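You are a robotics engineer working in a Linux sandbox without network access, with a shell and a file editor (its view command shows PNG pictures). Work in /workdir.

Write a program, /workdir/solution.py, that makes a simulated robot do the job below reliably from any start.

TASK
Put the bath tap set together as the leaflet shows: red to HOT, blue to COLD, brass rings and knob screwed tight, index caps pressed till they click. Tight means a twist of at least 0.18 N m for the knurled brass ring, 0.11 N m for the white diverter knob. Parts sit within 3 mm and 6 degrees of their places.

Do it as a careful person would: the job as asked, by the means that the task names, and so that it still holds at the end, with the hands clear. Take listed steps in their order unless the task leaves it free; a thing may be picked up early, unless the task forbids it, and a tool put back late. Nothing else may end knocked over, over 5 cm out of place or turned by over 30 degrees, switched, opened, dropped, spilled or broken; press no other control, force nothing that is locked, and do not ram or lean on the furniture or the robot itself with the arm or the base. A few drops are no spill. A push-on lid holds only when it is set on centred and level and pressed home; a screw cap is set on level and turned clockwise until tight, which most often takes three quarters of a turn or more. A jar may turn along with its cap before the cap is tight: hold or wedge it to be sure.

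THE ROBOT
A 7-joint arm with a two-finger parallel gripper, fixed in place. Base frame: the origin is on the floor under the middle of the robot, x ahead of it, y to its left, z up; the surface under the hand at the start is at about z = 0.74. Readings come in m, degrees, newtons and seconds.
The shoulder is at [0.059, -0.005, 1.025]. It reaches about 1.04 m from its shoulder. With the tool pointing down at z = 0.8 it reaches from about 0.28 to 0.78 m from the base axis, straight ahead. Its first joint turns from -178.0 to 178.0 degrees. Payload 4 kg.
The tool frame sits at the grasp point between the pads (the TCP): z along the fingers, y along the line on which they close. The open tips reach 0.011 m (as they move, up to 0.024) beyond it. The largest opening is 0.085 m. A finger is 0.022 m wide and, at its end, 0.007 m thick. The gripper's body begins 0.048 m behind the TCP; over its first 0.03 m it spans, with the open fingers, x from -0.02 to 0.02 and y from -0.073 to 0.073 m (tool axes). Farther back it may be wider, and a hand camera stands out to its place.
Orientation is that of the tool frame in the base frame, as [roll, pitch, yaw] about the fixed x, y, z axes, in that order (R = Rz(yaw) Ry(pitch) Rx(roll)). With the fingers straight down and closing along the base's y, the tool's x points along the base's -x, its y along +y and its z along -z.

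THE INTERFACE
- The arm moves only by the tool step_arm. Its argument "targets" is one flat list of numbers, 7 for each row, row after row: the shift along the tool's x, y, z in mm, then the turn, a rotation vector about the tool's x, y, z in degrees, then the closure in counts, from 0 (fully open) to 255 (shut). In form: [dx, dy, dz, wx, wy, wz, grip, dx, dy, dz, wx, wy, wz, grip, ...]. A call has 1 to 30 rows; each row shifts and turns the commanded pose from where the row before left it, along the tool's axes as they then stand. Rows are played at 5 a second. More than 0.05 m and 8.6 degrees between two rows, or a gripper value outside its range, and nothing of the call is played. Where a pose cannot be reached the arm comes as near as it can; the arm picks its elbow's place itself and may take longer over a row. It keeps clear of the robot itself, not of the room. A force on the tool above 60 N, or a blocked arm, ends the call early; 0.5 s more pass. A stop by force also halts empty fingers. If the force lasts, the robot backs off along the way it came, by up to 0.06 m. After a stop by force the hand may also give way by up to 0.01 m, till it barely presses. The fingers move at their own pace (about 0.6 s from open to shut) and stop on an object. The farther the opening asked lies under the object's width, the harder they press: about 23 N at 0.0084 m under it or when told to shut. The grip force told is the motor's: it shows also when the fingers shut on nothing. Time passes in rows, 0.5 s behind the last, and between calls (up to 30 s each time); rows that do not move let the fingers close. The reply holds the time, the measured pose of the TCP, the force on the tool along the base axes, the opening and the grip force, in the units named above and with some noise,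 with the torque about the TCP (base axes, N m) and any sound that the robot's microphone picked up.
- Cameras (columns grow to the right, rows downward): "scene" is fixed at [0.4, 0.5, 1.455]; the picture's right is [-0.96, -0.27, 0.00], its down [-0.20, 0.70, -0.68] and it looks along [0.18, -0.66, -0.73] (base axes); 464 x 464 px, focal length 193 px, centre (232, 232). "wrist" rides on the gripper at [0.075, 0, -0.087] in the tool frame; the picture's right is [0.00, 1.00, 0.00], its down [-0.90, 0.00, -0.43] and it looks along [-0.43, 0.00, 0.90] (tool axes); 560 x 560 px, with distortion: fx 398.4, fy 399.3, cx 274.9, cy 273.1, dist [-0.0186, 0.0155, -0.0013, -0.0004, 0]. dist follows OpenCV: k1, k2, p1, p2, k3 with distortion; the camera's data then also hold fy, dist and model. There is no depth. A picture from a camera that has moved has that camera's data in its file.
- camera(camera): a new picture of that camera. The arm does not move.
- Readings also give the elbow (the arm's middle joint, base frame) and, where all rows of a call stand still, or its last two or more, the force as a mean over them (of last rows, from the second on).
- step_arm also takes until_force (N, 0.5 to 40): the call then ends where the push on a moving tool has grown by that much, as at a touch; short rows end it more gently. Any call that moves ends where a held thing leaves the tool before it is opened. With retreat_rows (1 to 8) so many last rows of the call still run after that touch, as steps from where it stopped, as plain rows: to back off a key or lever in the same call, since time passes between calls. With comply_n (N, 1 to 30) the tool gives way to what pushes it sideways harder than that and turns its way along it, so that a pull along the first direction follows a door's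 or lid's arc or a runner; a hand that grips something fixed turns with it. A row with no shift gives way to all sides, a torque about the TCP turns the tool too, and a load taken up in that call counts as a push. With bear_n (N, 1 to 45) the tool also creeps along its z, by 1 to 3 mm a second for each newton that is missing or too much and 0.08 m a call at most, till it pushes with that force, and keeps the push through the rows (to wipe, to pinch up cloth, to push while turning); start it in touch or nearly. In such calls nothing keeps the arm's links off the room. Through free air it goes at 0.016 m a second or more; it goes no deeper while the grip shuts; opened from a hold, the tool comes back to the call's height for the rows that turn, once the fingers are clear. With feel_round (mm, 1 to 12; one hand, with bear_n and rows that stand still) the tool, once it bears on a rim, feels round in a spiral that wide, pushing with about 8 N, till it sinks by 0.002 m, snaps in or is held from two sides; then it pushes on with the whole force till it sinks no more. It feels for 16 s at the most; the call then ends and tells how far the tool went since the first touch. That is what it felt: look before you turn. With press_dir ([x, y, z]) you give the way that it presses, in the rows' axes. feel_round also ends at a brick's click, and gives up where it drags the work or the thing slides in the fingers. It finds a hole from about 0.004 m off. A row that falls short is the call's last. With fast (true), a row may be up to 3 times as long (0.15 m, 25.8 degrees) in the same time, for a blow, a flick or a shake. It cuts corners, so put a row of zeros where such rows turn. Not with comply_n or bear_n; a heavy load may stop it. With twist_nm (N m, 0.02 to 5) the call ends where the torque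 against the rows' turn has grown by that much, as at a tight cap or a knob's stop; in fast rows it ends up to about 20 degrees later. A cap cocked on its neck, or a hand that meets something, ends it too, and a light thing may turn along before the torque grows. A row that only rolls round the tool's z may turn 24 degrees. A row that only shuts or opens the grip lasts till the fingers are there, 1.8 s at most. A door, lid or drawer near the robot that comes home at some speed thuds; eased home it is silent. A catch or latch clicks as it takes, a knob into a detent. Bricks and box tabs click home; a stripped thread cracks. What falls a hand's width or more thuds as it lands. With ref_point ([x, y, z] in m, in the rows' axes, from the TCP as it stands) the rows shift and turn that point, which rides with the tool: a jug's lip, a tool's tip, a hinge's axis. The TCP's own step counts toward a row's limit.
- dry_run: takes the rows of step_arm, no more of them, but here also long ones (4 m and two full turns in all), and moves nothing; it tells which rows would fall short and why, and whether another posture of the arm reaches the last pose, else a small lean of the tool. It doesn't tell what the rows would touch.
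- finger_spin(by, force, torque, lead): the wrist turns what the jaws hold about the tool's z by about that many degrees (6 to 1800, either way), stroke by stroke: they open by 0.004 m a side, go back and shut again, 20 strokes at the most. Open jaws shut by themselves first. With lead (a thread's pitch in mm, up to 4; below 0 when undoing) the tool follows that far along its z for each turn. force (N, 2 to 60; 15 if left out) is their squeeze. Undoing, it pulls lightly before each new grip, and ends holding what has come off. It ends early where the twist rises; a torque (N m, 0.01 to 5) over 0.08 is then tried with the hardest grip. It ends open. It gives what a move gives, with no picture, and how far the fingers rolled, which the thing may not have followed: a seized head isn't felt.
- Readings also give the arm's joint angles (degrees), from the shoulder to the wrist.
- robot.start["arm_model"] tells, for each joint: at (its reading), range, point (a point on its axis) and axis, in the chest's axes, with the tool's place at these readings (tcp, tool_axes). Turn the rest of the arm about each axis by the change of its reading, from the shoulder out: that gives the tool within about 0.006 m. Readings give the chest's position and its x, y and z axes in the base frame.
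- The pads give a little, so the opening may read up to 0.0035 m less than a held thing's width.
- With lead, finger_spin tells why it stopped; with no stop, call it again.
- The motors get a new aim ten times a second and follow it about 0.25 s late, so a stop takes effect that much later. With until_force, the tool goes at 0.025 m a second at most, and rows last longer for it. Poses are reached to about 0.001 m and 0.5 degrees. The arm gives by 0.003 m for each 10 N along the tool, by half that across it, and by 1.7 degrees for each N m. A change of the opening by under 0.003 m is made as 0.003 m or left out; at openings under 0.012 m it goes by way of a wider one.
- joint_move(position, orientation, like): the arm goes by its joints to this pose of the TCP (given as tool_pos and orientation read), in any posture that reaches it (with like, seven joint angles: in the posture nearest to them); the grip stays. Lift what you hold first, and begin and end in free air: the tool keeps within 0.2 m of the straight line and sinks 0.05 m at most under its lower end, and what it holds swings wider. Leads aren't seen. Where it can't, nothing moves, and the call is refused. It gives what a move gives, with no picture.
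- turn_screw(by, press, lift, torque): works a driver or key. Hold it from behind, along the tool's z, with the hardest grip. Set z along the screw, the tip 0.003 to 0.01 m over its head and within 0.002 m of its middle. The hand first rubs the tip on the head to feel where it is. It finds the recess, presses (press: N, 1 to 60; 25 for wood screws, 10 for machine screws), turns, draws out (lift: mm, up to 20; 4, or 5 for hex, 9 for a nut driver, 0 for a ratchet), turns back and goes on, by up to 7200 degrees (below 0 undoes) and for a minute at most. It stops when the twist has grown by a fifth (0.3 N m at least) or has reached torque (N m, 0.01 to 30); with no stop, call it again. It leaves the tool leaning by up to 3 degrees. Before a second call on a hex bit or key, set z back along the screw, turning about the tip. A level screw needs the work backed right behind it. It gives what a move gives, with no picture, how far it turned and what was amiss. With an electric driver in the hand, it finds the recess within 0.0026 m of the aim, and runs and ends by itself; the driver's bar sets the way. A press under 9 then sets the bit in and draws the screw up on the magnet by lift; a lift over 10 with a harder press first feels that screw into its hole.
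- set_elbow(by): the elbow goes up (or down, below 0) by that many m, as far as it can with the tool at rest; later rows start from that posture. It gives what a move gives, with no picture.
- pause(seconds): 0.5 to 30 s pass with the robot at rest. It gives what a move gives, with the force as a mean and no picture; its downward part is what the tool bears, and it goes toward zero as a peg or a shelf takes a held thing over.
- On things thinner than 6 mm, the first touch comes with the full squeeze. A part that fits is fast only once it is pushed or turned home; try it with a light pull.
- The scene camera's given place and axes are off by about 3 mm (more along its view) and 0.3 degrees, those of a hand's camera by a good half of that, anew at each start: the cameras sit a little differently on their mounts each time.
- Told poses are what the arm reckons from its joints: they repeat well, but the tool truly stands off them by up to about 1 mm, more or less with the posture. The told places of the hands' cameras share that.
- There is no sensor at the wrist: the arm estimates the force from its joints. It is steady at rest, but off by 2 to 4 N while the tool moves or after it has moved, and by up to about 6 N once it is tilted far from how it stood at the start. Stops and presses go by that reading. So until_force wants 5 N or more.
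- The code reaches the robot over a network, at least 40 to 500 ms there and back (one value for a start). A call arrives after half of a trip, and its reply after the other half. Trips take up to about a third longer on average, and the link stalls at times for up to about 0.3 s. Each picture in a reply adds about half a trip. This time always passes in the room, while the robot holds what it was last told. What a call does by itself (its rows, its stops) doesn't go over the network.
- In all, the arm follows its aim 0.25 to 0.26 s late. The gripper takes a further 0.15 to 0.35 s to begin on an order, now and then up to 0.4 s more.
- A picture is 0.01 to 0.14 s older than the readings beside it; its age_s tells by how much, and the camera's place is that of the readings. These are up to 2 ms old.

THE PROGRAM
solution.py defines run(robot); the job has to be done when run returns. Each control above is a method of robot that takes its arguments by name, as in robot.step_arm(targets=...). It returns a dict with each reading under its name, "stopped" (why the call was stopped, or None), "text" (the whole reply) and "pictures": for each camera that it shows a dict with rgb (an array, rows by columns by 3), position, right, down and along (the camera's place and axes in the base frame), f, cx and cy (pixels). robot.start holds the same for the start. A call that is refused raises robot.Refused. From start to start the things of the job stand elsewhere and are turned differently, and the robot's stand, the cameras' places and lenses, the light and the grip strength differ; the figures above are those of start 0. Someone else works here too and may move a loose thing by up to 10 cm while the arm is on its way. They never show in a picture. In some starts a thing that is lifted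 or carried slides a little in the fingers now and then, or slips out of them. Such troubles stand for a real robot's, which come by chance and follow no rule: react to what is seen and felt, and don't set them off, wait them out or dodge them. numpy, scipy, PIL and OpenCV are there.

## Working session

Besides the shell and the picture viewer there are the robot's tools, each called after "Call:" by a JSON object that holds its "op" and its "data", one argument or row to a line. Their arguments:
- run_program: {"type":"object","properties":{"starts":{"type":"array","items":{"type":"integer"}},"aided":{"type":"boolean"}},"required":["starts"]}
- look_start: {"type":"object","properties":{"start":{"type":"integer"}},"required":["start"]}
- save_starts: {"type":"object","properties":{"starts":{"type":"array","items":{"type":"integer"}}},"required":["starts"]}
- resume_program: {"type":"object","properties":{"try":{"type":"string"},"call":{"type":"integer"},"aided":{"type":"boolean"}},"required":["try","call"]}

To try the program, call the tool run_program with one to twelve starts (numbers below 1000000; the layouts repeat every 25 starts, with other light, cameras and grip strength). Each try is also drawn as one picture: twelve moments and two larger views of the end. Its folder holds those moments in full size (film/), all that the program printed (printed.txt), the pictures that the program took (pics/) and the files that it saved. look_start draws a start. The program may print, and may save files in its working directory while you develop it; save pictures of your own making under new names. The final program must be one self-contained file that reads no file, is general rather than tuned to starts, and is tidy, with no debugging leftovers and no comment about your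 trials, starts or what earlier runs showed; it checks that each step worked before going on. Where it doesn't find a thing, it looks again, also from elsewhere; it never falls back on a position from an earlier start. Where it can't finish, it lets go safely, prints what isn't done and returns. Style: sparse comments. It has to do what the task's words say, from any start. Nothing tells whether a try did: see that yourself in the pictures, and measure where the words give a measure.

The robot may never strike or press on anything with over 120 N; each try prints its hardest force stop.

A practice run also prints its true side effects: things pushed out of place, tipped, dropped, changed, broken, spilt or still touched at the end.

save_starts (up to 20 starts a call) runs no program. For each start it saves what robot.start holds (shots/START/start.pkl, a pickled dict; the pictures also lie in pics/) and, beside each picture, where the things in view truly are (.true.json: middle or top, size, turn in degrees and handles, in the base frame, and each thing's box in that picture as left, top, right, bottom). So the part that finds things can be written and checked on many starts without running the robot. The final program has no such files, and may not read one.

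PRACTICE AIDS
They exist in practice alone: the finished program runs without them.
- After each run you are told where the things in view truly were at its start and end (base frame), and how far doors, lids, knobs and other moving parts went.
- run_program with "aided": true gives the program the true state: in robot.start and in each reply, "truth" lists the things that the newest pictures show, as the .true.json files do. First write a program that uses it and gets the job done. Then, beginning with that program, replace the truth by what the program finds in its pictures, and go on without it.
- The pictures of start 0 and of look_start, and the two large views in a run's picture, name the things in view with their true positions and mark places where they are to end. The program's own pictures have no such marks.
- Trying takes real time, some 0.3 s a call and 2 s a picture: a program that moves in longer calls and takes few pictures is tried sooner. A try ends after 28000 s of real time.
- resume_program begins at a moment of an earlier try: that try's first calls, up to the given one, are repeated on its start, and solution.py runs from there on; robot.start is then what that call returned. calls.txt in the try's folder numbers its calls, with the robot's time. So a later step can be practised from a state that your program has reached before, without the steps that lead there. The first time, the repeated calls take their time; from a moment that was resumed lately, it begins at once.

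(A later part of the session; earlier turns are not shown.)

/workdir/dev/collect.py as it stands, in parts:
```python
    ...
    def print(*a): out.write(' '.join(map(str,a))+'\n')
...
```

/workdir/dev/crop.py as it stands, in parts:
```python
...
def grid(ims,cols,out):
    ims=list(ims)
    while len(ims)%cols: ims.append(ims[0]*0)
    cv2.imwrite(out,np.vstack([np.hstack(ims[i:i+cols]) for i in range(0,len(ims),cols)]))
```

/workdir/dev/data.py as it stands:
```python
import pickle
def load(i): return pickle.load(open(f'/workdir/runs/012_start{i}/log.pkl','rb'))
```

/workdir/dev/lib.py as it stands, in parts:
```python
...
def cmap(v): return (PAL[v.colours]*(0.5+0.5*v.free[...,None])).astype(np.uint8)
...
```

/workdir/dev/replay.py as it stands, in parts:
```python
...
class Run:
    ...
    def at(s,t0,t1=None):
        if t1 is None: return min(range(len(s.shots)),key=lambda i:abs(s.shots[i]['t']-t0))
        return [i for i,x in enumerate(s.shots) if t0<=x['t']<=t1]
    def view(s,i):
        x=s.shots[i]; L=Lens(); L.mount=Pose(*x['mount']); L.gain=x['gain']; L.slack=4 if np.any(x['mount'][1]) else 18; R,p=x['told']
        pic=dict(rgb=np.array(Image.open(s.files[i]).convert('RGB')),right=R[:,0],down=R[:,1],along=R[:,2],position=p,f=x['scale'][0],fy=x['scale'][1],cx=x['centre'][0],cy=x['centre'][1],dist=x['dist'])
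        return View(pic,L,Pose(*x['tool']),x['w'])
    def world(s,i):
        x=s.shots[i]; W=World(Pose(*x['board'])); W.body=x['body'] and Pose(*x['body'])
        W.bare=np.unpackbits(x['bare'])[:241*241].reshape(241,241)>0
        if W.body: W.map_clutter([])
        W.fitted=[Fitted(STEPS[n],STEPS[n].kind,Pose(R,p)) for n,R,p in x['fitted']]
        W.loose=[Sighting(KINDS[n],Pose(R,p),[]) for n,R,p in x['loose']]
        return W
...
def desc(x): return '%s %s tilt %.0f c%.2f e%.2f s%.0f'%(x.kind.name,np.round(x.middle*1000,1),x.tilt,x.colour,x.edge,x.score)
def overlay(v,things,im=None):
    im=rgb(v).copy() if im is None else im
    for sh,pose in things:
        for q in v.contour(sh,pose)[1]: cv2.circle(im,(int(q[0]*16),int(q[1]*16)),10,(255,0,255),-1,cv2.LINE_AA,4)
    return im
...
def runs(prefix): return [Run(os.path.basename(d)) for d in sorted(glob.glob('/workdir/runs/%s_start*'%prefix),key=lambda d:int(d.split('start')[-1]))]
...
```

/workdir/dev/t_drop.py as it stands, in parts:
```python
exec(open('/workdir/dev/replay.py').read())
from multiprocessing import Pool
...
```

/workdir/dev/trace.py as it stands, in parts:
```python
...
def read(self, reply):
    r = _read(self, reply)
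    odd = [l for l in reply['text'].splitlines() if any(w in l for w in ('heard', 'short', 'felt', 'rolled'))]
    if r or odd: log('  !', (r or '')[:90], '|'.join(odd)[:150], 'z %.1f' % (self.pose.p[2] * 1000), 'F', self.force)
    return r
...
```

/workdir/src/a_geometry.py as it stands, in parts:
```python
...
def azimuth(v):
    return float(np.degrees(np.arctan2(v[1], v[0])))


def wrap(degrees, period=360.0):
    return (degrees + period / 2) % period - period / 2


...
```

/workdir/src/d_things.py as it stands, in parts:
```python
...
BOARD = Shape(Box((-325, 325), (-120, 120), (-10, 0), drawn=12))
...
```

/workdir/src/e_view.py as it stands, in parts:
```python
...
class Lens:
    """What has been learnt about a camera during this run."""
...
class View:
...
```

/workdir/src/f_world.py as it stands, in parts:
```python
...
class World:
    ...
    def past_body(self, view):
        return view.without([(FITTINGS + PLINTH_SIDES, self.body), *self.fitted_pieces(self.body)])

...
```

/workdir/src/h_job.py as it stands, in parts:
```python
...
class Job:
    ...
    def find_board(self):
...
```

Call:
{"op": "run_program", "data": {
  "starts": [25,27,30,31,33,35],
  "aided": true
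}}

```text
start 25: the program ran to its end; ended at 1075 s after 492 calls; force stops 0; side effects: bm shroud red was dropped, not set down; bm cartridge blue was dropped, not set down; bm cartridge red was dropped, not set down; picture: runs/019_start25/film.png
truly, at the start (base frame, m): bath tap body middle [0.611, 0.013, 0.802], turned -103.0 degrees; red tap cartridge middle [0.748, 0.165, 0.788], turned -36.0 degrees; chrome shroud middle [0.542, 0.239, 0.763], turned -54.0 degrees; cross handle middle [0.651, 0.189, 0.762], turned -58.0 degrees; blue tap cartridge middle [0.691, -0.163, 0.788], turned 108.0 degrees; chrome shroud middle [0.546, -0.276, 0.765], turned -41.0 degrees; cross handle middle [0.57, -0.201, 0.762], turned -109.0 degrees; black diverter collar middle [0.474, 0.009, 0.748], turned 70.0 degrees; knurled brass ring middle [0.786, 0.247, 0.761], turned 60.0 degrees; red index cap middle [0.587, 0.326, 0.756], turned 4.0 degrees; knurled brass ring middle [0.645, -0.26, 0.761], turned -131.0 degrees; blue index cap middle [0.468, -0.171, 0.756], turned 146.0 degrees; white diverter knob middle [0.501, -0.136, 0.762], turned -103.0 degrees; folded pyjama top middle [0.513, -0.441, 0.771], turned -102.0 degrees; folded pyjama top middle [0.524, -0.439, 0.75], turned -104.0 degrees
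truly, at the end (base frame, m): bath tap body middle [0.612, 0.013, 0.802], turned -103.0 degrees; chrome shroud middle [0.425, 0.311, 0.765], turned 13.0 degrees; cross handle middle [0.668, 0.077, 0.865], turned -103.0 degrees; blue tap cartridge middle [0.634, -0.069, 0.846], turned 19.0 degrees; chrome shroud middle [0.668, 0.077, 0.837], turned -5.0 degrees; cross handle middle [0.57, -0.201, 0.762], turned -109.0 degrees; black diverter collar middle [0.651, 0.004, 0.836], turned 70.0 degrees; knurled brass ring middle [0.786, 0.247, 0.761], turned 60.0 degrees; red index cap middle [0.667, 0.077, 0.884], turned 22.0 degrees; knurled brass ring middle [0.645, -0.26, 0.761], turned -131.0 degrees; blue index cap middle [0.468, -0.171, 0.756], turned 146.0 degrees; white diverter knob middle [0.651, 0.004, 0.862], turned 1.0 degrees; green work board middle [0.621, 0.011, 0.745], turned -103.0 degrees; tap leaflet middle [0.907, -0.008, 0.873], turned -102.0 degrees; yellow pyjama top middle [0.715, 0.465, 0.772], its own corners (two of the hem, then the upper outer ends) [[0.702, 0.386, 0.741], [0.709, 0.459, 0.741], [0.822, 0.491, 0.741], [0.628, 0.428, 0.741]], the middle of its top edge [0.755, 0.541, 0.745], 20% lying open
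no chrome shroud was found

start 27: the program ran to its end; ended at 527 s after 251 calls; force stops 0; side effects: none; picture: runs/019_start27/film.png
truly, at the start (base frame, m): bath tap body middle [0.187, -0.44, 0.802], turned 82.0 degrees; red tap cartridge middle [0.369, -0.619, 0.788], turned 179.0 degrees; chrome shroud middle [0.503, -0.478, 0.765], turned 61.0 degrees; cross handle middle [0.371, -0.539, 0.762], turned -136.0 degrees; blue tap cartridge middle [0.265, -0.658, 0.788], turned 136.0 degrees; chrome shroud middle [-0.087, -0.679, 0.761], turned 3.0 degrees; cross handle middle [0.009, -0.589, 0.762], turned 47.0 degrees; black diverter collar middle [0.343, -0.432, 0.758], turned -48.0 degrees; knurled brass ring middle [0.493, -0.661, 0.761], turned -54.0 degrees; red index cap middle [0.413, -0.666, 0.756], turned 31.0 degrees; knurled brass ring middle [-0.105, -0.528, 0.761], turned 54.0 degrees; blue index cap middle [-0.1, -0.438, 0.756], turned 60.0 degrees; white diverter knob middle [0.023, -0.456, 0.762], turned 179.0 degrees; folded pyjama top middle [-0.272, -0.527, 0.771], turned 180.0 degrees; folded pyjama top middle [-0.268, -0.537, 0.75], turned 177.0 degrees
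truly, at the end (base frame, m): bath tap body middle [0.187, -0.44, 0.802], turned 82.0 degrees; red tap cartridge middle [0.248, -0.57, 0.762], turned -79.0 degrees; chrome shroud middle [0.503, -0.478, 0.765], turned 61.0 degrees; cross handle middle [0.371, -0.539, 0.762], turned -136.0 degrees; blue tap cartridge middle [0.266, -0.549, 0.767], turned 120.0 degrees; chrome shroud middle [-0.087, -0.679, 0.761], turned 3.0 degrees; cross handle middle [0.009, -0.589, 0.762], turned 47.0 degrees; black diverter collar middle [0.191, -0.39, 0.78], turned -17.0 degrees; knurled brass ring middle [0.493, -0.661, 0.761], turned -54.0 degrees; red index cap middle [0.413, -0.666, 0.756], turned 31.0 degrees; knurled brass ring middle [-0.105, -0.528, 0.761], turned 54.0 degrees; white diverter knob middle [0.023, -0.456, 0.762], turned 179.0 degrees; folded pyjama top middle [-0.272, -0.527, 0.771], turned 180.0 degrees; folded pyjama top middle [-0.268, -0.537, 0.75], turned 177.0 degrees
the red cartridge (HOT) could not be measured
the blue cartridge (COLD) could not be measured
no black collar was found

start 30: the program ran to its end; ended at 853 s after 389 calls; force stops 0; side effects: bm ring blue was dropped, not set down; bm cartridge blue was dropped, not set down; bm cartridge red was dropped, not set down; picture: runs/019_start30/film.png
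truly, at the start (base frame, m): bath tap body middle [0.394, -0.504, 0.802], turned -124.0 degrees; red tap cartridge middle [0.594, -0.434, 0.788], turned -33.0 degrees; chrome shroud middle [0.477, -0.185, 0.763], turned 142.0 degrees; cross handle middle [0.518, -0.332, 0.762], turned 56.0 degrees; blue tap cartridge middle [0.355, -0.725, 0.788], turned 119.0 degrees; chrome shroud middle [0.233, -0.734, 0.765], turned -20.0 degrees; cross handle middle [0.292, -0.652, 0.762], turned -79.0 degrees; black diverter collar middle [0.337, -0.323, 0.748], turned 174.0 degrees; knurled brass ring middle [0.566, -0.27, 0.761], turned -80.0 degrees; red index cap middle [0.669, -0.33, 0.756], turned 117.0 degrees; knurled brass ring middle [0.35, -0.796, 0.761], turned -137.0 degrees; blue index cap middle [0.137, -0.693, 0.756], turned -151.0 degrees; white diverter knob middle [0.236, -0.602, 0.762], turned -124.0 degrees; yellow pyjama top middle [0.656, -0.122, 0.772], its own corners (two of the hem, then the upper outer ends) [[0.615, -0.19, 0.741], [0.648, -0.125, 0.741], [0.765, -0.137, 0.741], [0.561, -0.124, 0.741]], the middle of its top edge [0.721, -0.065, 0.745], 20% lying open
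truly, at the end (base frame, m): bath tap body middle [0.394, -0.504, 0.802], turned -124.0 degrees; red tap cartridge middle [0.47, -0.465, 0.846], turned -64.0 degrees; chrome shroud middle [0.477, -0.184, 0.763], turned 142.0 degrees; cross handle middle [0.518, -0.332, 0.762], turned 56.0 degrees; blue tap cartridge middle [0.323, -0.703, 0.763], turned 158.0 degrees; chrome shroud middle [0.233, -0.734, 0.765], turned -20.0 degrees; cross handle middle [0.292, -0.652, 0.762], turned -79.0 degrees; black diverter collar middle [0.392, -0.461, 0.758], turned 162.0 degrees; knurled brass ring middle [0.469, -0.464, 0.842], turned -94.0 degrees; red index cap middle [0.669, -0.33, 0.756], turned 117.0 degrees; knurled brass ring middle [0.361, -0.482, 0.77], turned 31.0 degrees; blue index cap middle [0.137, -0.693, 0.756], turned -151.0 degrees; white diverter knob middle [0.236, -0.602, 0.762], turned -124.0 degrees; green work board middle [0.402, -0.509, 0.745], turned -124.0 degrees; tap leaflet middle [0.617, -0.646, 0.873], turned -128.0 degrees
no brass ring was found
the black collar could not be picked up

start 31: the program ran to its end; ended at 995 s after 476 calls; force stops 0; side effects: none; picture: runs/019_start31/film.png
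truly, at the start (base frame, m): bath tap body middle [0.199, -0.533, 0.802], turned -99.0 degrees; red tap cartridge middle [0.223, -0.704, 0.788], turned -103.0 degrees; chrome shroud middle [0.477, -0.7, 0.765], turned -30.0 degrees; cross handle middle [0.354, -0.604, 0.762], turned -143.0 degrees; blue tap cartridge middle [0.015, -0.669, 0.788], turned -8.0 degrees; chrome shroud middle [-0.092, -0.543, 0.765], turned 172.0 degrees; cross handle middle [-0.003, -0.555, 0.762], turned -143.0 degrees; black diverter collar middle [0.34, -0.474, 0.748], turned 64.0 degrees; knurled brass ring middle [0.438, -0.49, 0.757], turned 2.0 degrees; red index cap middle [0.46, -0.59, 0.756], turned -32.0 degrees; knurled brass ring middle [-0.116, -0.659, 0.761], turned 55.0 degrees; blue index cap middle [-0.084, -0.463, 0.756], turned 159.0 degrees; white diverter knob middle [-0.009, -0.485, 0.762], turned 81.0 degrees
truly, at the end (base frame, m): bath tap body middle [0.199, -0.533, 0.802], turned -99.0 degrees; red tap cartridge middle [0.211, -0.314, 0.753], turned -140.0 degrees; chrome shroud middle [0.477, -0.7, 0.765], turned -30.0 degrees; cross handle middle [0.354, -0.604, 0.762], turned -143.0 degrees; blue tap cartridge middle [0.227, -0.614, 0.846], turned 11.0 degrees; chrome shroud middle [0.074, -0.598, 0.765], turned -135.0 degrees; cross handle middle [-0.003, -0.556, 0.762], turned -143.0 degrees; black diverter collar middle [0.239, -0.539, 0.836], turned 32.0 degrees; knurled brass ring middle [0.438, -0.49, 0.757], turned 2.0 degrees; red index cap middle [0.462, -0.592, 0.756], turned -31.0 degrees; knurled brass ring middle [-0.116, -0.659, 0.761], turned 55.0 degrees; blue index cap middle [-0.084, -0.463, 0.756], turned 159.0 degrees; white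 diverter knob middle [0.239, -0.539, 0.862], turned -149.0 degrees; green work board middle [0.174, -0.59, 0.745], turned 172.0 degrees; tap leaflet middle [0.164, -0.861, 0.873], turned 173.0 degrees; yellow pyjama top middle [0.634, -0.643, 0.772], its own corners (two of the hem, then the upper outer ends) [[0.555, -0.637, 0.741], [0.628, -0.638, 0.741], [0.67, -0.747, 0.741], [0.59, -0.56, 0.741]], the middle of its top edge [0.714, -0.677, 0.745], 20% lying open
the red cartridge (HOT) could not be measured
the chrome shroud (COLD) could not be picked up

start 33: the program ran to its end; ended at 608 s after 331 calls; force stops 0; side effects: none; picture: runs/019_start33/film.png
truly, at the start (base frame, m): bath tap body middle [0.575, 0.292, 0.802], turned -78.0 degrees; red tap cartridge middle [0.652, 0.513, 0.788], turned 31.0 degrees; cross handle middle [0.538, 0.468, 0.762], turned -33.0 degrees; blue tap cartridge middle [0.735, 0.108, 0.788], turned -146.0 degrees; chrome shroud middle [0.63, 0.027, 0.765], turned -78.0 degrees; cross handle middle [0.612, 0.115, 0.762], turned -33.0 degrees; black diverter collar middle [0.42, 0.416, 0.748], turned 17.0 degrees; red index cap middle [0.508, 0.561, 0.756], turned -26.0 degrees; knurled brass ring middle [0.508, 0.092, 0.761], turned -165.0 degrees; white diverter knob middle [0.545, 0.024, 0.762], turned -6.0 degrees; green work board middle [0.585, 0.294, 0.745], turned -78.0 degrees
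truly, at the end (base frame, m): bath tap body middle [0.575, 0.292, 0.802], turned -78.0 degrees; red tap cartridge middle [0.652, 0.513, 0.788], turned 31.0 degrees; cross handle middle [0.538, 0.468, 0.762], turned -33.0 degrees; chrome shroud middle [0.629, 0.227, 0.837], turned -59.0 degrees; cross handle middle [0.631, 0.227, 0.865], turned 11.0 degrees; black diverter collar middle [0.42, 0.416, 0.748], turned 17.0 degrees; knurled brass ring middle [0.509, 0.092, 0.761], turned -165.0 degrees; blue index cap middle [0.63, 0.227, 0.884], turned -99.0 degrees; white diverter knob middle [0.544, 0.023, 0.762], turned -1.0 degrees; green work board middle [0.585, 0.294, 0.745], turned -78.0 degrees; tap leaflet middle [0.85, 0.369, 0.873], turned -82.0 degrees
the red cartridge (HOT) could not be measured
the black collar could not be picked up

start 35: the program ran to its end; ended at 563 s after 295 calls; force stops 0; side effects: none; picture: runs/019_start35/film.png
truly, at the start (base frame, m): bath tap body middle [0.274, -0.531, 0.802], turned -147.0 degrees; red tap cartridge middle [0.405, -0.597, 0.788], turned 26.0 degrees; chrome shroud middle [0.412, -0.284, 0.761], turned 38.0 degrees; cross handle middle [0.457, -0.432, 0.762], turned -130.0 degrees; blue tap cartridge middle [0.171, -0.688, 0.788], turned 149.0 degrees; chrome shroud middle [0.048, -0.68, 0.765], turned -147.0 degrees; cross handle middle [0.123, -0.63, 0.762], turned -102.0 degrees; black diverter collar middle [0.375, -0.375, 0.758], turned -147.0 degrees; knurled brass ring middle [0.562, -0.423, 0.761], turned -137.0 degrees; red index cap middle [0.535, -0.492, 0.756], turned -68.0 degrees; knurled brass ring middle [0.09, -0.724, 0.761], turned 122.0 degrees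; blue index cap middle [0.031, -0.543, 0.746], turned 179.0 degrees; white diverter knob middle [0.115, -0.772, 0.762], turned 53.0 degrees
truly, at the end (base frame, m): bath tap body middle [0.274, -0.531, 0.802], turned -147.0 degrees; red tap cartridge middle [0.359, -0.524, 0.846], turned 132.0 degrees; chrome shroud middle [0.412, -0.284, 0.761], turned 38.0 degrees; cross handle middle [0.457, -0.432, 0.762], turned -130.0 degrees; blue tap cartridge middle [0.233, -0.606, 0.846], turned -178.0 degrees; chrome shroud middle [0.048, -0.68, 0.765], turned -147.0 degrees; cross handle middle [0.147, -0.713, 0.762], turned -103.0 degrees; black diverter collar middle [0.296, -0.565, 0.836], turned -164.0 degrees; red index cap middle [0.535, -0.492, 0.756], turned -68.0 degrees; knurled brass ring middle [0.359, -0.523, 0.842], turned 150.0 degrees; white diverter knob middle [0.296, -0.565, 0.862], turned 71.0 degrees; green work board middle [0.279, -0.54, 0.745], turned -147.0 degrees; tap leaflet middle [0.447, -0.747, 0.873], turned -149.0 degrees
no brass ring was found
```

```bash
cd /workdir && cat dev/odd.py dev/span.sh dev/replay.py && python3 dev/odd.py 019 27 33 | cut -c1-190
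```

```text
"""odd.py run-prefix [starts]: prints the fit_part blocks that were not plain"""
import sys,glob,re
full='-v' in sys.argv; args=[a for a in sys.argv[1:] if a!='-v']
for d in sorted(glob.glob('/workdir/runs/%s_start*'%args[0]),key=lambda d:int(d.split('start')[-1])):
    n=d.split('start')[-1]
    if args[1:] and n not in args[1:]: continue
    L=open(d+'/out.txt').read().splitlines(); blocks=[[]]
    for l in L:
        if re.match(r'\s*[\d.]+ >',l): blocks.append([])
        blocks[-1].append(l)
    print('==',n,L[-1].strip(),'|',open(d+'/printed.txt').read().strip()[:60])
    for b in blocks:
        t='\n'.join(b); ev=[]
        for l in b:
            for key,tag in (('>search','search'),('>lay_aside','aside'),('>reseat','reseat'),('>unscrew','unscrew'),('left the tool','DROP'),('grasp False','graspX'),('lower False','lowerX'),('check None','checkX'),('still_shows False','moved'),('in_hand None','handX'),('screw False','screwX'),('press False','pressX'),('track_body False','trackX'),('>find_body','findbody'),('calibrate False','calX'),('above 60','FORCE'),('over 60','FORCE'),('blocked','BLOCKED'),('crack','CRACK'),('thud','thud'),('Traceback','EXC'),('travel False','travelX'),('>drag','drag'),('CHAOS','chaos'),('  >put_down','put')):
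                if key in l: ev.append(tag)
        if ev or t.count(' locate ')>1: print('  ',b[0].strip().replace('>fit_part ','')[:34],'loc',t.count(' locate '),' '.join(ev).replace('aside put','aside')[:230])
#!/bin/bash
awk -v a=$2 -v b=$3 '$1>=a && $1<=b' /workdir/runs/$1/out.txt | sed -e 's/; the commanded p[a-z ]*//' -e 's/stopped in row/row/' -e 's/the force on the tool changed by as much as was asked/TOUCH/' -e 's/it sank and bears again, or is held from two sides/SANK/' -e 's/ body \[.*//' -e 's/in_hand.*change/in_hand/' -e 's/  */ /g' -e 's/\[ /[/g' | cut -c1-170
exec(open('/workdir/dev/lib.py').read())
from PIL import Image
STEPS={s.name:s for ss in LEAFLET for s in ss}; KINDS={k.name:k for k in STOCK}
class Run:
    def __init__(s,name):
        s.dir='/workdir/runs/'+name; s.shots=pickle.load(open(s.dir+'/shots.pkl','rb'))
        s.files=sorted(glob.glob(s.dir+'/pics/*_wrist.png'),key=lambda f:int(os.path.basename(f).split('_')[0]))[-len(s.shots):]
    def at(s,t0,t1=None):
        if t1 is None: return min(range(len(s.shots)),key=lambda i:abs(s.shots[i]['t']-t0))
        return [i for i,x in enumerate(s.shots) if t0<=x['t']<=t1]
    def view(s,i):
        x=s.shots[i]; L=Lens(); L.mount=Pose(*x['mount']); L.gain=x['gain']; L.slack=4 if np.any(x['mount'][1]) else 18; R,p=x['told']
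        pic=dict(rgb=np.array(Image.open(s.files[i]).convert('RGB')),right=R[:,0],down=R[:,1],along=R[:,2],position=p,f=x['scale'][0],fy=x['scale'][1],cx=x['centre'][0],cy=x['centre'][1],dist=x['dist'])
        return View(pic,L,Pose(*x['tool']),x['w'])
    def world(s,i):
        x=s.shots[i]; W=World(Pose(*x['board'])); W.body=x['body'] and Pose(*x['body'])
        W.bare=np.unpackbits(x['bare'])[:241*241].reshape(241,241)>0
        if W.body: W.map_clutter([])
        W.fitted=[Fitted(STEPS[n],STEPS[n].kind,Pose(R,p)) for n,R,p in x['fitted']]
        W.loose=[Sighting(KINDS[n],Pose(R,p),[]) for n,R,p in x['loose']]
        return W
    def held(s,i):
        h=s.shots[i]['held']; return h and (KINDS[h[0]],Pose(h[1],h[2]))
def desc(x): return '%s %s tilt %.0f c%.2f e%.2f s%.0f'%(x.kind.name,np.round(x.middle*1000,1),x.tilt,x.colour,x.edge,x.score)
def overlay(v,things,im=None):
    im=rgb(v).copy() if im is None else im
    for sh,pose in things:
        for q in v.contour(sh,pose)[1]: cv2.circle(im,(int(q[0]*16),int(q[1]*16)),10,(255,0,255),-1,cv2.LINE_AA,4)
    return im
KEYS = {RED_CARTRIDGE: 'red tap', BLUE_CARTRIDGE: 'blue tap', RING: 'ring', SHROUD: 'shroud', COLLAR: 'collar', KNOB: 'knob', HANDLE: 'handle', RED_CAP: 'red index', BLUE_CAP: 'blue index'}
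def true_of(shot,kind,middle):
    ts=[t for t in shot.get('truth') or [] if KEYS[kind] in t['name']]
    return min(ts,key=lambda t:np.linalg.norm(middle-t['centre']),default=None)
def runs(prefix): return [Run(os.path.basename(d)) for d in sorted(glob.glob('/workdir/runs/%s_start*'%prefix),key=lambda d:int(d.split('start')[-1]))]
np.set_printoptions(precision=1,suppress=True,linewidth=200,floatmode='fixed')
== 27 527.1 end cpu 165 | the red cartridge (HOT) could not be measured
the blue cartr
   30.5 red cartridge (HOT) loc 1 chaos checkX search search search search search search search
   162.1 blue cartridge (COLD) loc 3 chaos checkX put moved graspX search search search
   362.8 black collar loc 1 chaos checkX search
== 33 608.0 end cpu 86 | the red cartridge (HOT) could not be measured
the black coll
   40.3 red cartridge (HOT) loc 0 search search search search search search search
   196.5 blue cartridge (COLD) loc 3 chaos checkX put
   371.6 black collar loc 10 graspX graspX graspX graspX graspX graspX graspX graspX graspX graspX
```

```bash
cd /workdir && cat src/e_view.py
```

```text
# ---------------------------------------------------------------- pictures

COLOURS = ["blue", "red", "brass", "wood", "green", "other", "white", "dark", "grey"]
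BOARD_COLOUR = np.array([66, 88, 73])


def classify(image):
    r, g, b = image.transpose(2, 0, 1) + 4
    warm, yellow, light = np.log(r / g), np.log(g / b), (r + g + b) / 3
    rules = [yellow < -0.17,
             (warm > 0.38) & (yellow < warm - 0.12),
             yellow > np.clip(0.4 + warm, 0.42, 0.72),
             (warm > 0.11) & (yellow > 0.14) & (light > 56) & (light < 205),
             (warm < -0.14) & (light < 115) & (light > 28),
             warm < -0.25,
             light > 175,
             light < 92]
    return np.select(rules, range(len(rules)), len(rules))


def disc(radius):
    return cv2.getStructuringElement(cv2.MORPH_ELLIPSE, (2 * radius + 1,) * 2)


class Lens:
    """What has been learnt about a camera during this run."""

    def __init__(self):
        self.mount = Pose()
        self.gain = np.ones(3)
        self.slack = 18


class View:
    def __init__(self, picture, lens, tool=None, opening=WIDEST):
        self.lens, self.tool, self.opening = lens, tool, opening
        u, _, vt = np.linalg.svd(np.c_[picture["right"], picture["down"], picture["along"]])
        self.told = Pose(u @ vt, picture["position"])
        self.image = cv2.GaussianBlur(picture["rgb"].astype(np.float32), (0, 0), 0.7)
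        self.scale = np.array([picture["f"], picture.get("fy", picture["f"])])
        self.centre = np.array([picture["cx"], picture["cy"]])
        self.dist = np.array(picture.get("dist", np.zeros(5)), float)
        self.update()

    def update(self):
        self.pose = self.told @ self.lens.mount
        self.colours = classify(cv2.GaussianBlur(self.image, (0, 0), 0.7) * self.lens.gain)
        dx, dy = [cv2.Sobel(np.sqrt(self.image * self.lens.gain + 10), -1, *d) * 2.5 for d in ((1, 0), (0, 1))]
        grain = np.stack([(dx * dx - dy * dy).sum(2), 2 * (dx * dy).sum(2)], -1)
        self.grain = cv2.GaussianBlur(grain / (np.linalg.norm(grain, axis=2, keepdims=True) + 100), (0, 0), 1.2)
        self.free = np.pad(np.ones(np.subtract(self.colours.shape, 6), np.uint8), 3)
        if self.tool is not None:
            hand = self.silhouette(hand_pieces(round(self.opening / MM))[:11], self.tool)
            self.free &= 1 - cv2.dilate(hand, disc(self.lens.slack))

    def without(self, things, margin=2):
        """The same view, with these (pieces, pose) left out of account."""
        other = copy(self)
        for pieces, pose in things:
            other.free = other.free & (1 - cv2.dilate(self.silhouette(pieces, pose), disc(margin)))
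        return other

    def project(self, points, pose=None):
        q = (pose or self.pose).local(points)
        x, y = [np.clip(q[..., i] / np.maximum(q[..., 2], 0.01), -3, 3) for i in (0, 1)]
        k1, k2, p1, p2 = self.dist[:4]
        r = x * x + y * y
        g = 1 + k1 * np.minimum(r, 1.5) + k2 * np.minimum(r, 1.5) ** 2
        return np.stack([x * g + 2 * p1 * x * y + p2 * (r + 2 * x * x),
                         y * g + 2 * p2 * x * y + p1 * (r + 2 * y * y)], -1) * self.scale + self.centre

    def ground(self, pixels, z):
        """Where the rays through the pixels meet the level z."""
        flat = (np.reshape(pixels, (-1, 2)) - self.centre) / self.scale
        r = (flat ** 2).sum(1, keepdims=True)
        rays = np.c_[flat / (1 + self.dist[0] * r + self.dist[1] * r ** 2), np.ones(len(flat))] @ self.pose.R.T
        return self.pose.p + rays * (z - self.pose.p[2]) / np.minimum(rays[:, 2:], -0.05)

    def pick(self, layer, pixels):
        at = np.clip(np.round(pixels), 0, np.subtract(layer.shape[1::-1], 1)).astype(int)
        return layer[at[..., 1], at[..., 0]]

    def shows(self, points):
        return self.pick(self.free, self.project(points)) > 0

    def has(self, *colours):
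        return np.isin(self.colours, [COLOURS.index(c) for c in colours]).astype(np.uint8) & self.free

    def blobs(self, mask):
        count, index = cv2.connectedComponents(mask)
        sizes = np.bincount(index.ravel())
        return [np.argwhere(index == i)[:, ::-1] for i in range(1, count) if sizes[i] > 40]

    def density(self, point):
        """Pixels per millimetre at that place."""
        return self.scale[0] / self.pose.local(point)[2] * MM

    def silhouette(self, pieces, pose):
        mask = np.zeros(self.image.shape[:2], np.uint8)
        for piece in pieces:
            hull = cv2.convexHull(np.round(self.project(pose(piece.corners)) * 8).astype(np.int32))
            cv2.fillConvexPoly(mask, hull, 1, cv2.LINE_8, 3)
        return mask

    def cover(self, kind, pose, shifts):
        """How much of the part's outline has its colours (in mm2) at each of the shifts, and how much is in view."""
        mask = self.silhouette(kind.shape.pieces, pose)
        x, y, w, h = cv2.boundingRect(mask)
        if not w:
            return np.zeros(len(shifts)), 0.0
        middle = pose(kind.shape.middle)
        moves = self.project(middle + shifts) - self.project(middle)
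        pad = int(np.abs(moves).max()) + 1
        window = slice(max(y - pad, 0), y + h + pad), slice(max(x - pad, 0), x + w + pad)
        worth = np.float32([kind.colours.get(c, -1) for c in COLOURS])[self.colours[window]] * self.free[window]
        sums = cv2.filter2D(worth, -1, mask[y:y + h, x:x + w].astype(np.float32), borderType=cv2.BORDER_CONSTANT)
        sums = self.pick(sums, moves + (x + w // 2 - window[1].start, y + h // 2 - window[0].start))
        return sums / self.density(middle) ** 2, (mask & self.free).sum() / self.density(middle) ** 2

    def contour(self, shape, pose, others=()):
        """The shape's edge points that nothing hides: in its own frame, in pixels, and their steps in pixels."""
        points, steps = shape.edges(pose.local(self.pose.p))
        world = pose(points)
        pixels = self.project(world)
        keep = self.pick(self.free, pixels) > 0
        for other, where in others:
            keep[keep] = ~other.blocks(where.local(world[keep]), where.local(self.pose.p))
        ahead = self.project(pose(points[keep] + 0.01 * steps[keep]))
        return points[keep], pixels[keep], (ahead - pixels[keep]) * 100

    def echo(self, shape, pose, shifts):
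        """Roughly how many millimetres of the shape's edges meet edges that run the same way, at each of the shifts."""
        _, pixels, steps = self.contour(shape, pose)
        middle, (x, y) = pose(shape.middle), steps[::2].T
        grain = self.pick(self.grain, pixels[::2, None] + self.project(middle + shifts) - self.project(middle))
        expected = np.c_[y * y - x * x, -2 * x * y] / (np.hypot(x, y)[:, None] + 1e-9)
        return 2 * np.einsum("psk,pk->s", grain, expected) / self.density(middle)

    def match(self, pixels, steps, reach):
        """For each point: the edge's normal, how far along it the picture's edge lies, and how clear that is."""
        across = unit(steps)[:, ::-1] * [-1, 1]
        offsets = np.arange(-reach - 1, reach + 1.01, 0.5)
        spots = (pixels[:, None] + across[:, None] * offsets[:, None]).astype(np.float32)
        aside = unit(steps)[:, None].astype(np.float32)
        line = sum(cv2.remap(self.image, spots + k * aside, None, cv2.INTER_LINEAR) for k in (-1, 0, 1))
        line = np.sqrt(line * self.lens.gain / 3 + 10)
        slope = np.linalg.norm(line[:, 2:] - line[:, :-2], axis=2) * 20
        before, here, after = slope[:, :-2], slope[:, 1:-1], slope[:, 2:]
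        offsets = offsets[2:-2]
        merit = ((here >= before) & (here >= after)) * self.pick(self.free, spots[:, 2:-2]) * np.minimum(here, 25)
        merit = merit * np.exp(-0.5 * (offsets / (0.6 * reach)) ** 2)
        best = np.arange(len(pixels)), merit.argmax(1)
        a, b, c = before[best], here[best], after[best]
        miss = offsets[best[1]] + np.clip(0.25 * (a - c) / np.minimum(a - 2 * b + c, -1e-6), -0.25, 0.25)
        return across, miss, np.clip((b - 3) / 12, 0, 1) * (merit[best] > 0)


def fit(shape, views, place, spread, reaches, others=(), mount=None):
    """The values, 0 give or take `spread`, for which place(values) lays the shape on the pictures' edges.

    With `mount`, the camera's place on the hand depends on the values too."""
    values = np.zeros(len(spread))
    prior = np.diag(1 / np.square(spread))
    for reach in reaches:
        tried = values + 1e-5 * np.eye(len(values))
        pose, poses = place(values), [place(v) for v in tried]
        normal, pull = prior.copy(), -prior @ values
        for view in views:
            if mount:
                view.pose = view.told @ mount(values)
            points, pixels, steps = view.contour(shape, pose, others)
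            if len(points):
                across, miss, clear = view.match(pixels, steps, reach)
                weight = clear / (1 + (miss / (0.3 * reach)) ** 2) * np.minimum(np.linalg.norm(steps, axis=1), 8) / 3
                moved = ([view.project(p(points), view.told @ mount(v)) for p, v in zip(poses, tried)] if mount
                         else view.project([p(points) for p in poses]))
                rate = ((moved - pixels) * across).sum(2) / 1e-5
                normal += (rate * weight) @ rate.T
                pull += rate @ (weight * miss)
        values = values + np.linalg.solve(normal, pull)
    return values


def outline(shape, pose, views, others=()):
    """How many millimetres of the shape's edges the pictures bear out, and how many they should show."""
    seen, total = 0.0, 1e-6
    for view in views:
        points, pixels, steps = view.contour(shape, pose, others)
        if len(points):
            density = view.density(pose(shape.middle))
            _, miss, clear = view.match(pixels, steps, max(2, round(density)))
            length = np.linalg.norm(steps, axis=1) / density
            seen += length @ (clear * np.exp(-0.5 * (miss / (0.6 + 0.25 * density)) ** 2))
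            total += length.sum()
    return seen, total


class Sighting:
    """A part at some pose, with how well the pictures agree."""

    def __init__(self, kind, pose, views, others=()):
        self.kind, self.pose = kind, pose
        covers = [view.cover(kind, pose, np.zeros((1, 3))) for view in views]
        covered, area = sum(c[0] for c, _ in covers), sum(a for _, a in covers)
        seen, length = outline(kind.shape, pose, views, others)
        self.colour, self.edge, self.length = covered / max(area, 1), seen / length, length
        self.score = covered / 8 + seen - 0.3 * length
        self.in_view = max([view.shows(pose(kind.points)).mean() for view in views], default=0)

    @property
    def middle(self):
        return self.pose(self.kind.shape.middle)

    @property
    def tilt(self):
        return angle(self.pose.axis, UP)
```

```bash
cd /workdir && dev/span.sh 019_start33 0 196 | head -30; echo; dev/span.sh 019_start33 371 400; cat dev/lib.py | head -70 | grep -n "def "; ls runs/019_start33/pics | wc -l
```

```text
 7.8 unwind None [9.7 10.5 3.0 84.8 -0.5 84.6 -0.5]
 21.2 find_body True [613.8 298.9 750.0] t0.0 y-78.3
 40.3 find_body True [613.0 300.6 750.0] t0.0 y-78.3
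 40.3 calibrate True 
 40.3 survey None mount [-0.4 -2.2 1.9 -0.1 0.0 -0.1]
 40.3 >fit_part red cartridge (HOT)
 56.0 >search red cartridge
 59.6 find_body True [614.5 300.1 750.0] t0.0 y-78.1
 62.7 find_body True [614.3 300.0 750.0] t0.0 y-78.1
 65.7 find_body True [614.4 300.1 750.0] t0.0 y-78.2
 69.1 find_body True [614.2 300.1 750.0] t0.0 y-78.2
 72.1 find_body True [614.0 300.3 750.0] t0.0 y-78.1
 75.0 find_body False [614.0 300.3 750.0] t0.0 y-78.1
 80.9 find_body True [614.5 299.9 750.0] t0.0 y-78.3
 85.6 find_body True [614.2 299.8 750.0] t0.0 y-78.1
 90.0 find_body True [614.4 300.1 750.0] t0.0 y-78.2
 94.5 find_body True [612.8 299.7 750.0] t0.0 y-79.5
 98.0 find_body True [614.5 299.6 750.0] t0.0 y-78.2
 103.1 find_body True [614.9 299.5 750.0] t0.0 y-78.3
 111.5 >search red cartridge
 116.2 find_body True [614.5 300.3 750.0] t0.0 y-78.1
 123.6 >search red cartridge
 129.9 find_body True [614.4 300.2 750.0] t0.0 y-78.2
 136.4 >search red cartridge
 141.0 find_body True [614.6 299.9 750.0] t0.0 y-78.2
 151.3 >search red cartridge
 157.9 find_body True [614.4 300.1 750.0] t0.0 y-78.2
 165.7 >search red cartridge
 170.9 find_body True [614.3 300.2 750.0] t0.0 y-78.1
 182.4 >search red cartridge

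 371.6 check [74.1 0.1 72.9] t0.1 y0.0 TRUE d [-0.7 -0.2 -1.4] tilt 0 yaw -59.0
 371.6 >fit_part black collar
 377.5 locate black collar [420.4 415.4 748.0] tilt 0 c0.86 e0.85 TRUE d [-0.4 0.6 -0.0] tilt 0 yaw 17.0
 377.5 plan c0.3 pitch 0 tip 3.0 lean 0 tilt 0
 384.8 ! row 2: TOUCH773.2 F [-0.5 -0.9 2.4]
 386.2 grasp False w 33.1 miss [0.2 -0.1 50.5]
 390.6 locate black collar [420.4 415.4 748.0] tilt 0 c0.88 e0.87 TRUE d [-0.4 0.6 -0.0] tilt 0 yaw 17.0
 390.6 plan c0.3 pitch 0 tip 3.0 lean 0 tilt 0
 397.3 ! row 2: TOUCH773.1 F [0.6 -0.7 2.7]
 398.8 grasp False w 33.4 miss [0.3 0.7 51.2]
5:def mkviews(d,lens): return [View(l['pic'],lens,Pose(l['R'],l['p']),l['w']) for l in d['log'] if l['tag']!='hand']
6:def draw(v,sh,pose,size=300,h=None,others=(),text=None):
12:def bundle(groups,make,par,free,reaches,own=0.0003):
15:    def alle(sh,eye): return [np.concatenate(x) for x in zip(*[p.edges(eye) for p in sh.pieces if p.drawn])]
49:def setup(i):
54:def versus(s,d):
58:def cmap(v): return (PAL[v.colours]*(0.5+0.5*v.free[...,None])).astype(np.uint8)
59:def rgb(v): return np.clip(v.image*v.lens.gain,0,255)[...,::-1].astype(np.uint8)
61:def cached(i):
67:def nearviews(vs,P,n=2): return sorted([v for v in vs[5:] if v.shows(P)],key=lambda v:np.linalg.norm(v.project(P)-[275,230]))[:n]
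216
```

```bash
cd /workdir && cat > dev/see.py <<'EOF'
"""see.py run t0 t1 [every] : wrist pictures with the believed parts drawn on"""
import sys
exec(open('/workdir/dev/replay.py').read())
r=Run(sys.argv[1]); idx=r.at(float(sys.argv[2]),float(sys.argv[3]))[::int(sys.argv[4]) if len(sys.argv)>4 else 1][:6]
ims=[]
for i in idx:
    v=r.view(i); W=r.world(min(i+1,len(r.shots)-1))
    im=overlay(v,[(s.kind.shape,s.pose) for s in W.loose])
    cv2.putText(im,'%d t%.0f'%(i,r.shots[i]['t']),(5,20),0,0.7,(255,255,0),2); ims.append(im)
grid(ims,3 if len(ims)>4 or len(ims)==3 else 2,'/workdir/v/see.png'); print(idx)
EOF
OMP_NUM_THREADS=1 python3 dev/see.py 019_start33 40 70
```

```text
[9, 10, 11, 12, 13, 14]
```

View /workdir/v/see.png

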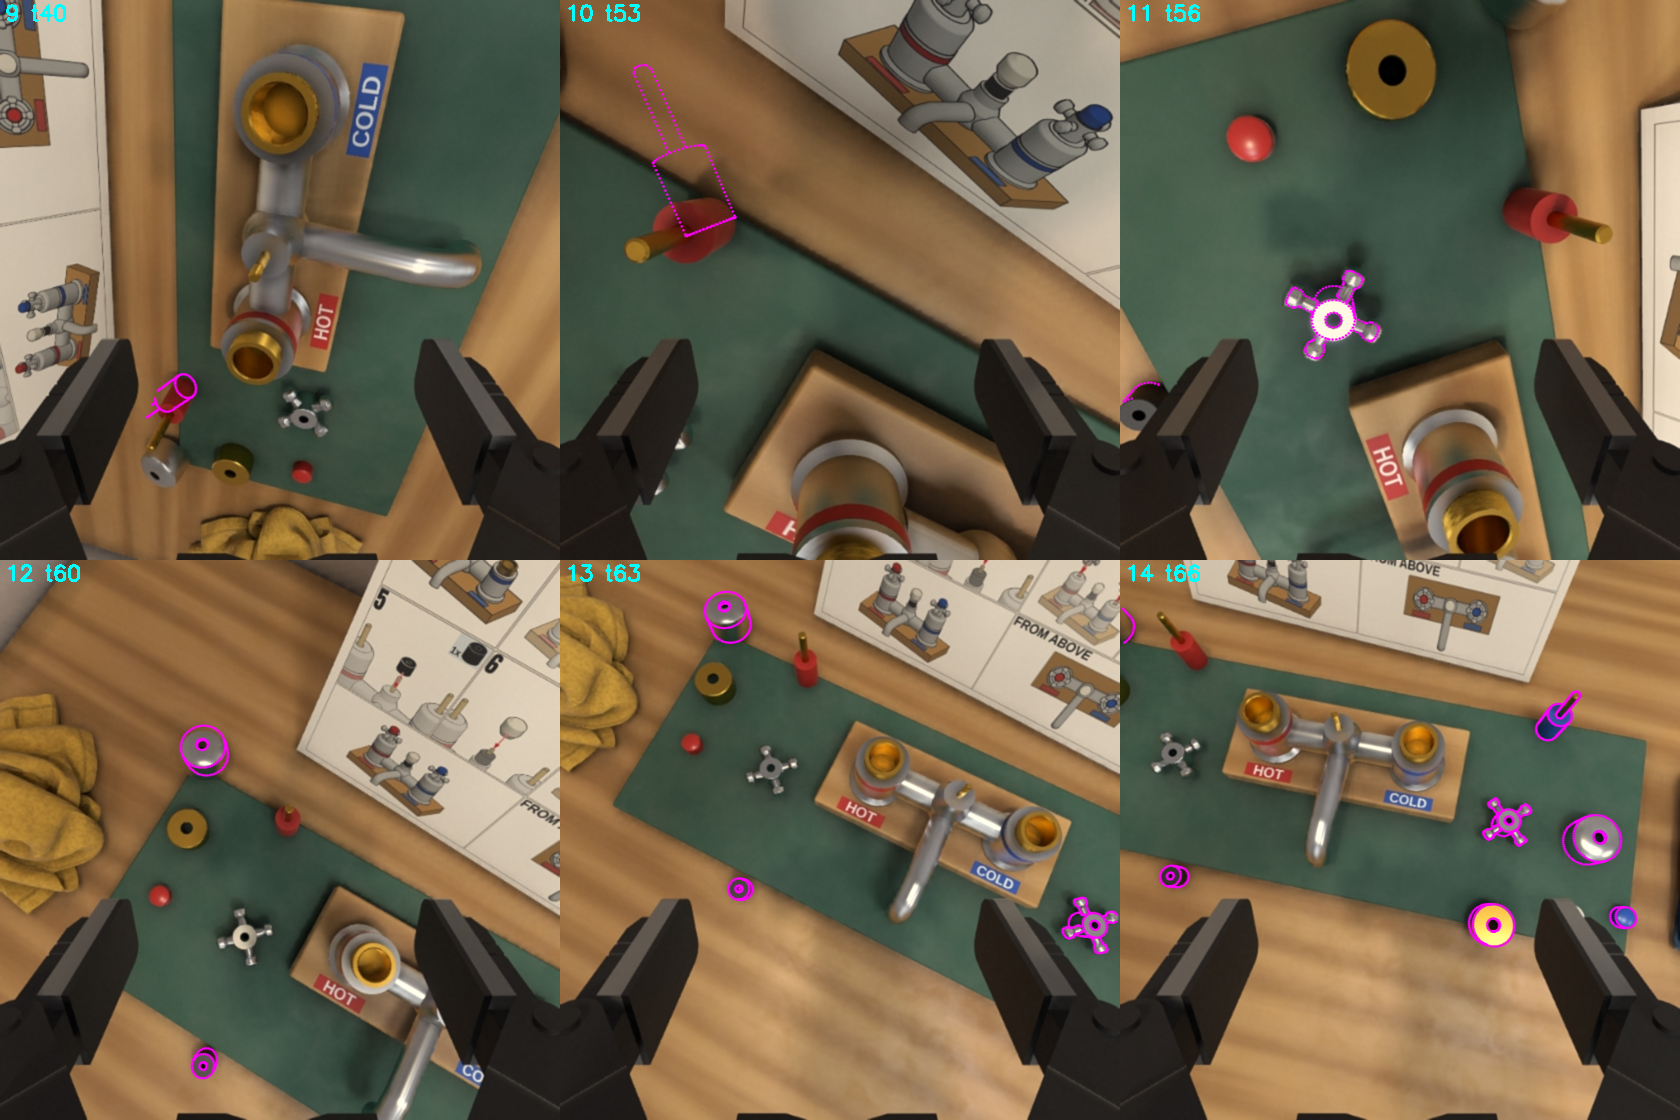

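```bash
cd /workdir && cat > /tmp/a.py <<'EOF'
exec(open('/workdir/dev/replay.py').read())
for r in runs('019')+runs('018'):
    W=r.world(12); 
    tb=[t for s in r.shots for t in (s['truth'] or []) if 'board' in t['name']][0]
    print(r.dir[-12:], (W.board.p-tb['centre'])*1000, wrap(azimuth(W.board.R[:,0])-tb['yaw'],180), tb['size'], np.round(r.shots[12]['gain'],2).tolist())
r=Run('019_start33')
i=12; W=r.world(i); v=r.view(i)
print([desc(s) for s in W.loose])
ims=[overlay(v,[(BOARD,W.board)]),cmap(W.past_body(v))]
v=r.view(11); ims+=[overlay(v,[(BOARD,W.board)]),cmap(W.past_body(v))]
grid(ims,2,'/workdir/v/see.png')
EOF
OMP_NUM_THREADS=1 python3 /tmp/a.py
```

```text
/019_start25 [0.1 0.3 5.0] 0.22919935818993054 [0.65, 0.24, 0.01] [1.31, 1.23, 1.08]
/019_start27 [ 0.3 -0.1  5.0] -0.37228841749330854 [0.65, 0.24, 0.01] [1.12, 1.12, 1.08]
/019_start30 [0.7 0.1 5.0] -0.14988881179090185 [0.65, 0.24, 0.01] [1.02, 0.99, 0.95]
/019_start31 [ 0.1 -0.1  5.0] 0.19471478329464276 [0.65, 0.24, 0.01] [1.0, 1.0, 0.94]
/019_start33 [  47.4 -226.5    5.0] -0.030482977234441933 [0.65, 0.24, 0.01] [1.06, 1.04, 0.94]
/019_start35 [0.4 1.7 5.0] 0.44595659456172143 [0.65, 0.24, 0.01] [1.27, 1.26, 1.2]
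s/018_start1 [-0.5  0.7  5.0] 0.3759570503178793 [0.65, 0.24, 0.01] [1.06, 1.07, 1.04]
s/018_start2 [0.5 0.1 5.0] -0.34284856664956465 [0.65, 0.24, 0.01] [1.03, 1.0, 0.94]
s/018_start3 [-1.5 -0.1  5.0] 0.25627951257717996 [0.65, 0.24, 0.01] [1.13, 1.15, 1.12]
s/018_start4 [-0.6  0.2  5.0] -0.428569187516473 [0.65, 0.24, 0.01] [0.91, 0.92, 0.92]
s/018_start5 [-0.2 -0.9  5.0] -0.31560811677672973 [0.65, 0.24, 0.01] [1.32, 1.32, 1.33]
s/018_start7 [-1.0  0.4  5.0] 0.17436385478259808 [0.65, 0.24, 0.01] [0.94, 0.98, 0.99]
s/018_start8 [-0.2  0.2  5.0] -0.20211097810414458 [0.65, 0.24, 0.01] [1.07, 1.08, 1.08]
s/018_start9 [-1.5  0.4  5.0] -0.109915654647466 [0.65, 0.24, 0.01] [1.03, 0.97, 0.94]
/018_start11 [-0.6 -0.8  5.0] 0.24271056951852188 [0.65, 0.24, 0.01] [1.15, 1.17, 1.14]
['cross handle [537.5 463.5 752.0] tilt 0 c0.00 e0.00 s-0', 'white knob [545.4  24.0 762.5] tilt 0 c0.00 e0.00 s-0', 'blue index cap [570.2 -31.4 756.2] tilt 0 c0.00 e0.00 s-0', 'black collar [420.6 415.9 748.0] tilt 0 c0.00 e0.00 s-0', 'blue cartridge [735.4 108.8 788.0] tilt 0 c0.00 e0.00 s-0', 'chrome shroud [630.6  27.4 765.5] tilt 0 c0.00 e0.00 s-0', 'brass ring [509.0  91.7 760.6] tilt 0 c0.00 e0.00 s-0', 'cross handle [612.3 115.6 762.0] tilt 0 c0.00 e0.00 s-0']
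```

```bash
cd /workdir && ls runs/019_start33/pics | grep scene; cat > /tmp/a.py <<'EOF'
exec(open('/workdir/dev/replay.py').read())
import json
f=sorted(glob.glob('runs/019_start33/pics/*scene.png'))[-1]
j=json.load(open(f[:-3]+'json')); print(j)
j['rgb']=np.array(Image.open(f).convert('RGB'))
v=View(j,Lens()); b=find_board(v); print(b.p)
r,g,bb=v.image.transpose(2,0,1)+4
m=np.uint8((g>1.12*r)&(g>bb))*255
grid([overlay(v,[(BOARD,b)]),cv2.cvtColor(m,cv2.COLOR_GRAY2BGR)],2,'/workdir/v/see.png')
EOF
OMP_NUM_THREADS=1 python3 /tmp/a.py
```

```text
000_scene.json
000_scene.png
001_scene.json
001_scene.png
{'position': [0.05, -0.5, 1.295], 'right': [0.7408, -0.6717, 0.0], 'down': [-0.3211, -0.3541, -0.8783], 'along': [0.59, 0.6507, -0.478], 'f': 174.7, 'cx': 232.0, 'cy': 232.0, 'age_s': 0.081}
[0.6 0.1 0.8]
```

View /workdir/v/see.png

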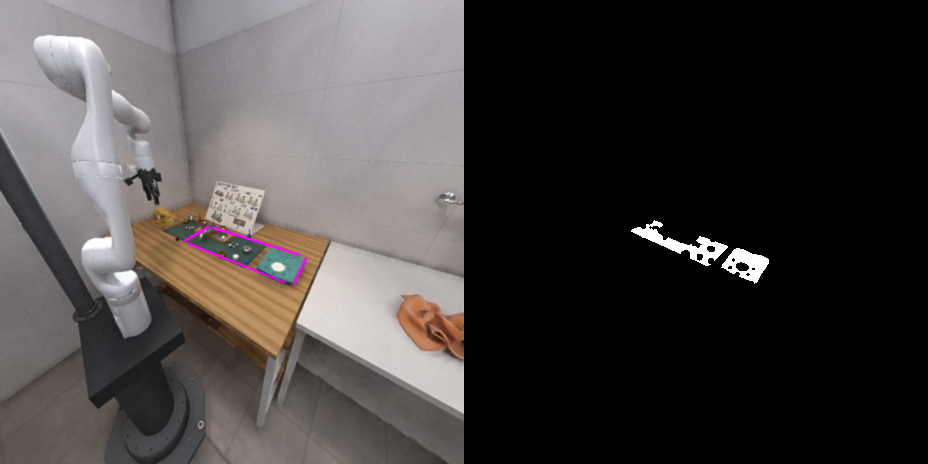

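```bash
cd /workdir && dev/span.sh 019_start27 30 420 | grep -v find_body | cut -c1-130; OMP_NUM_THREADS=1 python3 dev/see.py 019_start27 58 110 2
```

```text
 30.5 calibrate True 
 30.5 survey None mount [-0.2 -1.4 0.5 0.0 0.1 -0.0]
 30.5 >fit_part red cartridge (HOT)
 49.6 locate red cartridge [369.2 -619.9 788.0] tilt 0 c0.85 e0.78 TRUE d [-0.2 0.9 -0.0] tilt 0 yaw 179.0
 49.6 plan c0.3 pitch 0 tip 46.5 lean 0 tilt 0
 58.0 grasp True w 8.2 miss [-0.2 -0.1 -0.1]
 63.4 CHAOS
 68.4 on_seat None 
 75.1 on_seat None 
 75.1 check None TRUE d [109.8 -58.2 -83.0] tilt 90 yaw -79.0
 79.9 >search red cartridge
 89.5 >search red cartridge
 102.5 >search red cartridge
 114.0 >search red cartridge
 127.5 >search red cartridge
 138.5 >search red cartridge
 150.7 >search red cartridge
 162.1 GIVEUP the red cartridge (HOT) could not be measured
 162.1 >fit_part blue cartridge (COLD)
 167.9 locate blue cartridge [265.2 -658.3 788.0] tilt 0 c0.66 e0.79 TRUE d [-0.2 0.3 -0.0] tilt 0 yaw 136.0
 167.9 plan c0.2 pitch 0 tip 46.5 lean 0 tilt 0
 178.8 grasp True w 8.2 miss [0.2 -0.3 -0.8]
 185.4 CHAOS
 190.3 on_seat None 
 196.6 on_seat None 
 196.6 check None TRUE d [32.8 139.3 -93.0] tilt 90 yaw -12.0
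 207.6 locate blue cartridge [191.4 -221.0 752.5] tilt 90 c0.72 e0.76 TRUE d [-0.4 0.0 0.5] tilt 90 yaw -12.0
 207.6 None
 207.6 plan c16.1 pitch 80 tip 17.2 lean 18 tilt 76
 223.6 grasp True w 25.0 miss [-0.0 -0.4 0.1]
 224.6 >put_down [281.5 -513.3 763.1] t76.0 y-114.3
 240.4 locate blue cartridge [263.7 -548.0 762.6] tilt 90 c0.67 e0.51 TRUE d [2.3 -1.0 4.4] tilt 82 yaw 120.0
 240.4 None
 240.4 plan c5.8 pitch 60 tip 16.5 lean 30 tilt 0
 252.5 still_shows False TRUE d [2.3 -1.0 4.4] tilt 82 yaw 120.0
 252.5 grasp False w 37.1 miss [-11.0 -19.6 38.9]
 273.4 >search blue cartridge
 304.4 >search blue cartridge
 333.3 >search blue cartridge
 362.8 GIVEUP the blue cartridge (COLD) could not be measured
 362.8 >fit_part black collar
 375.9 locate black collar [343.0 -432.1 758.0] tilt 0 c0.66 e0.80 TRUE d [0.0 0.1 0.0] tilt 0 yaw -48.0
 375.9 plan c0.3 pitch 0 tip 3.0 lean 0 tilt 0
 385.8 grasp True w 21.5 miss [0.2 0.1 -0.1]
 390.8 CHAOS
 395.8 on_seat None 
 403.2 on_seat None 
 403.2 check None TRUE d [43.3 44.5 -56.4] tilt 0 yaw -17.0
 416.9 >search black collar
[13, 15, 17, 19, 21, 23]
```

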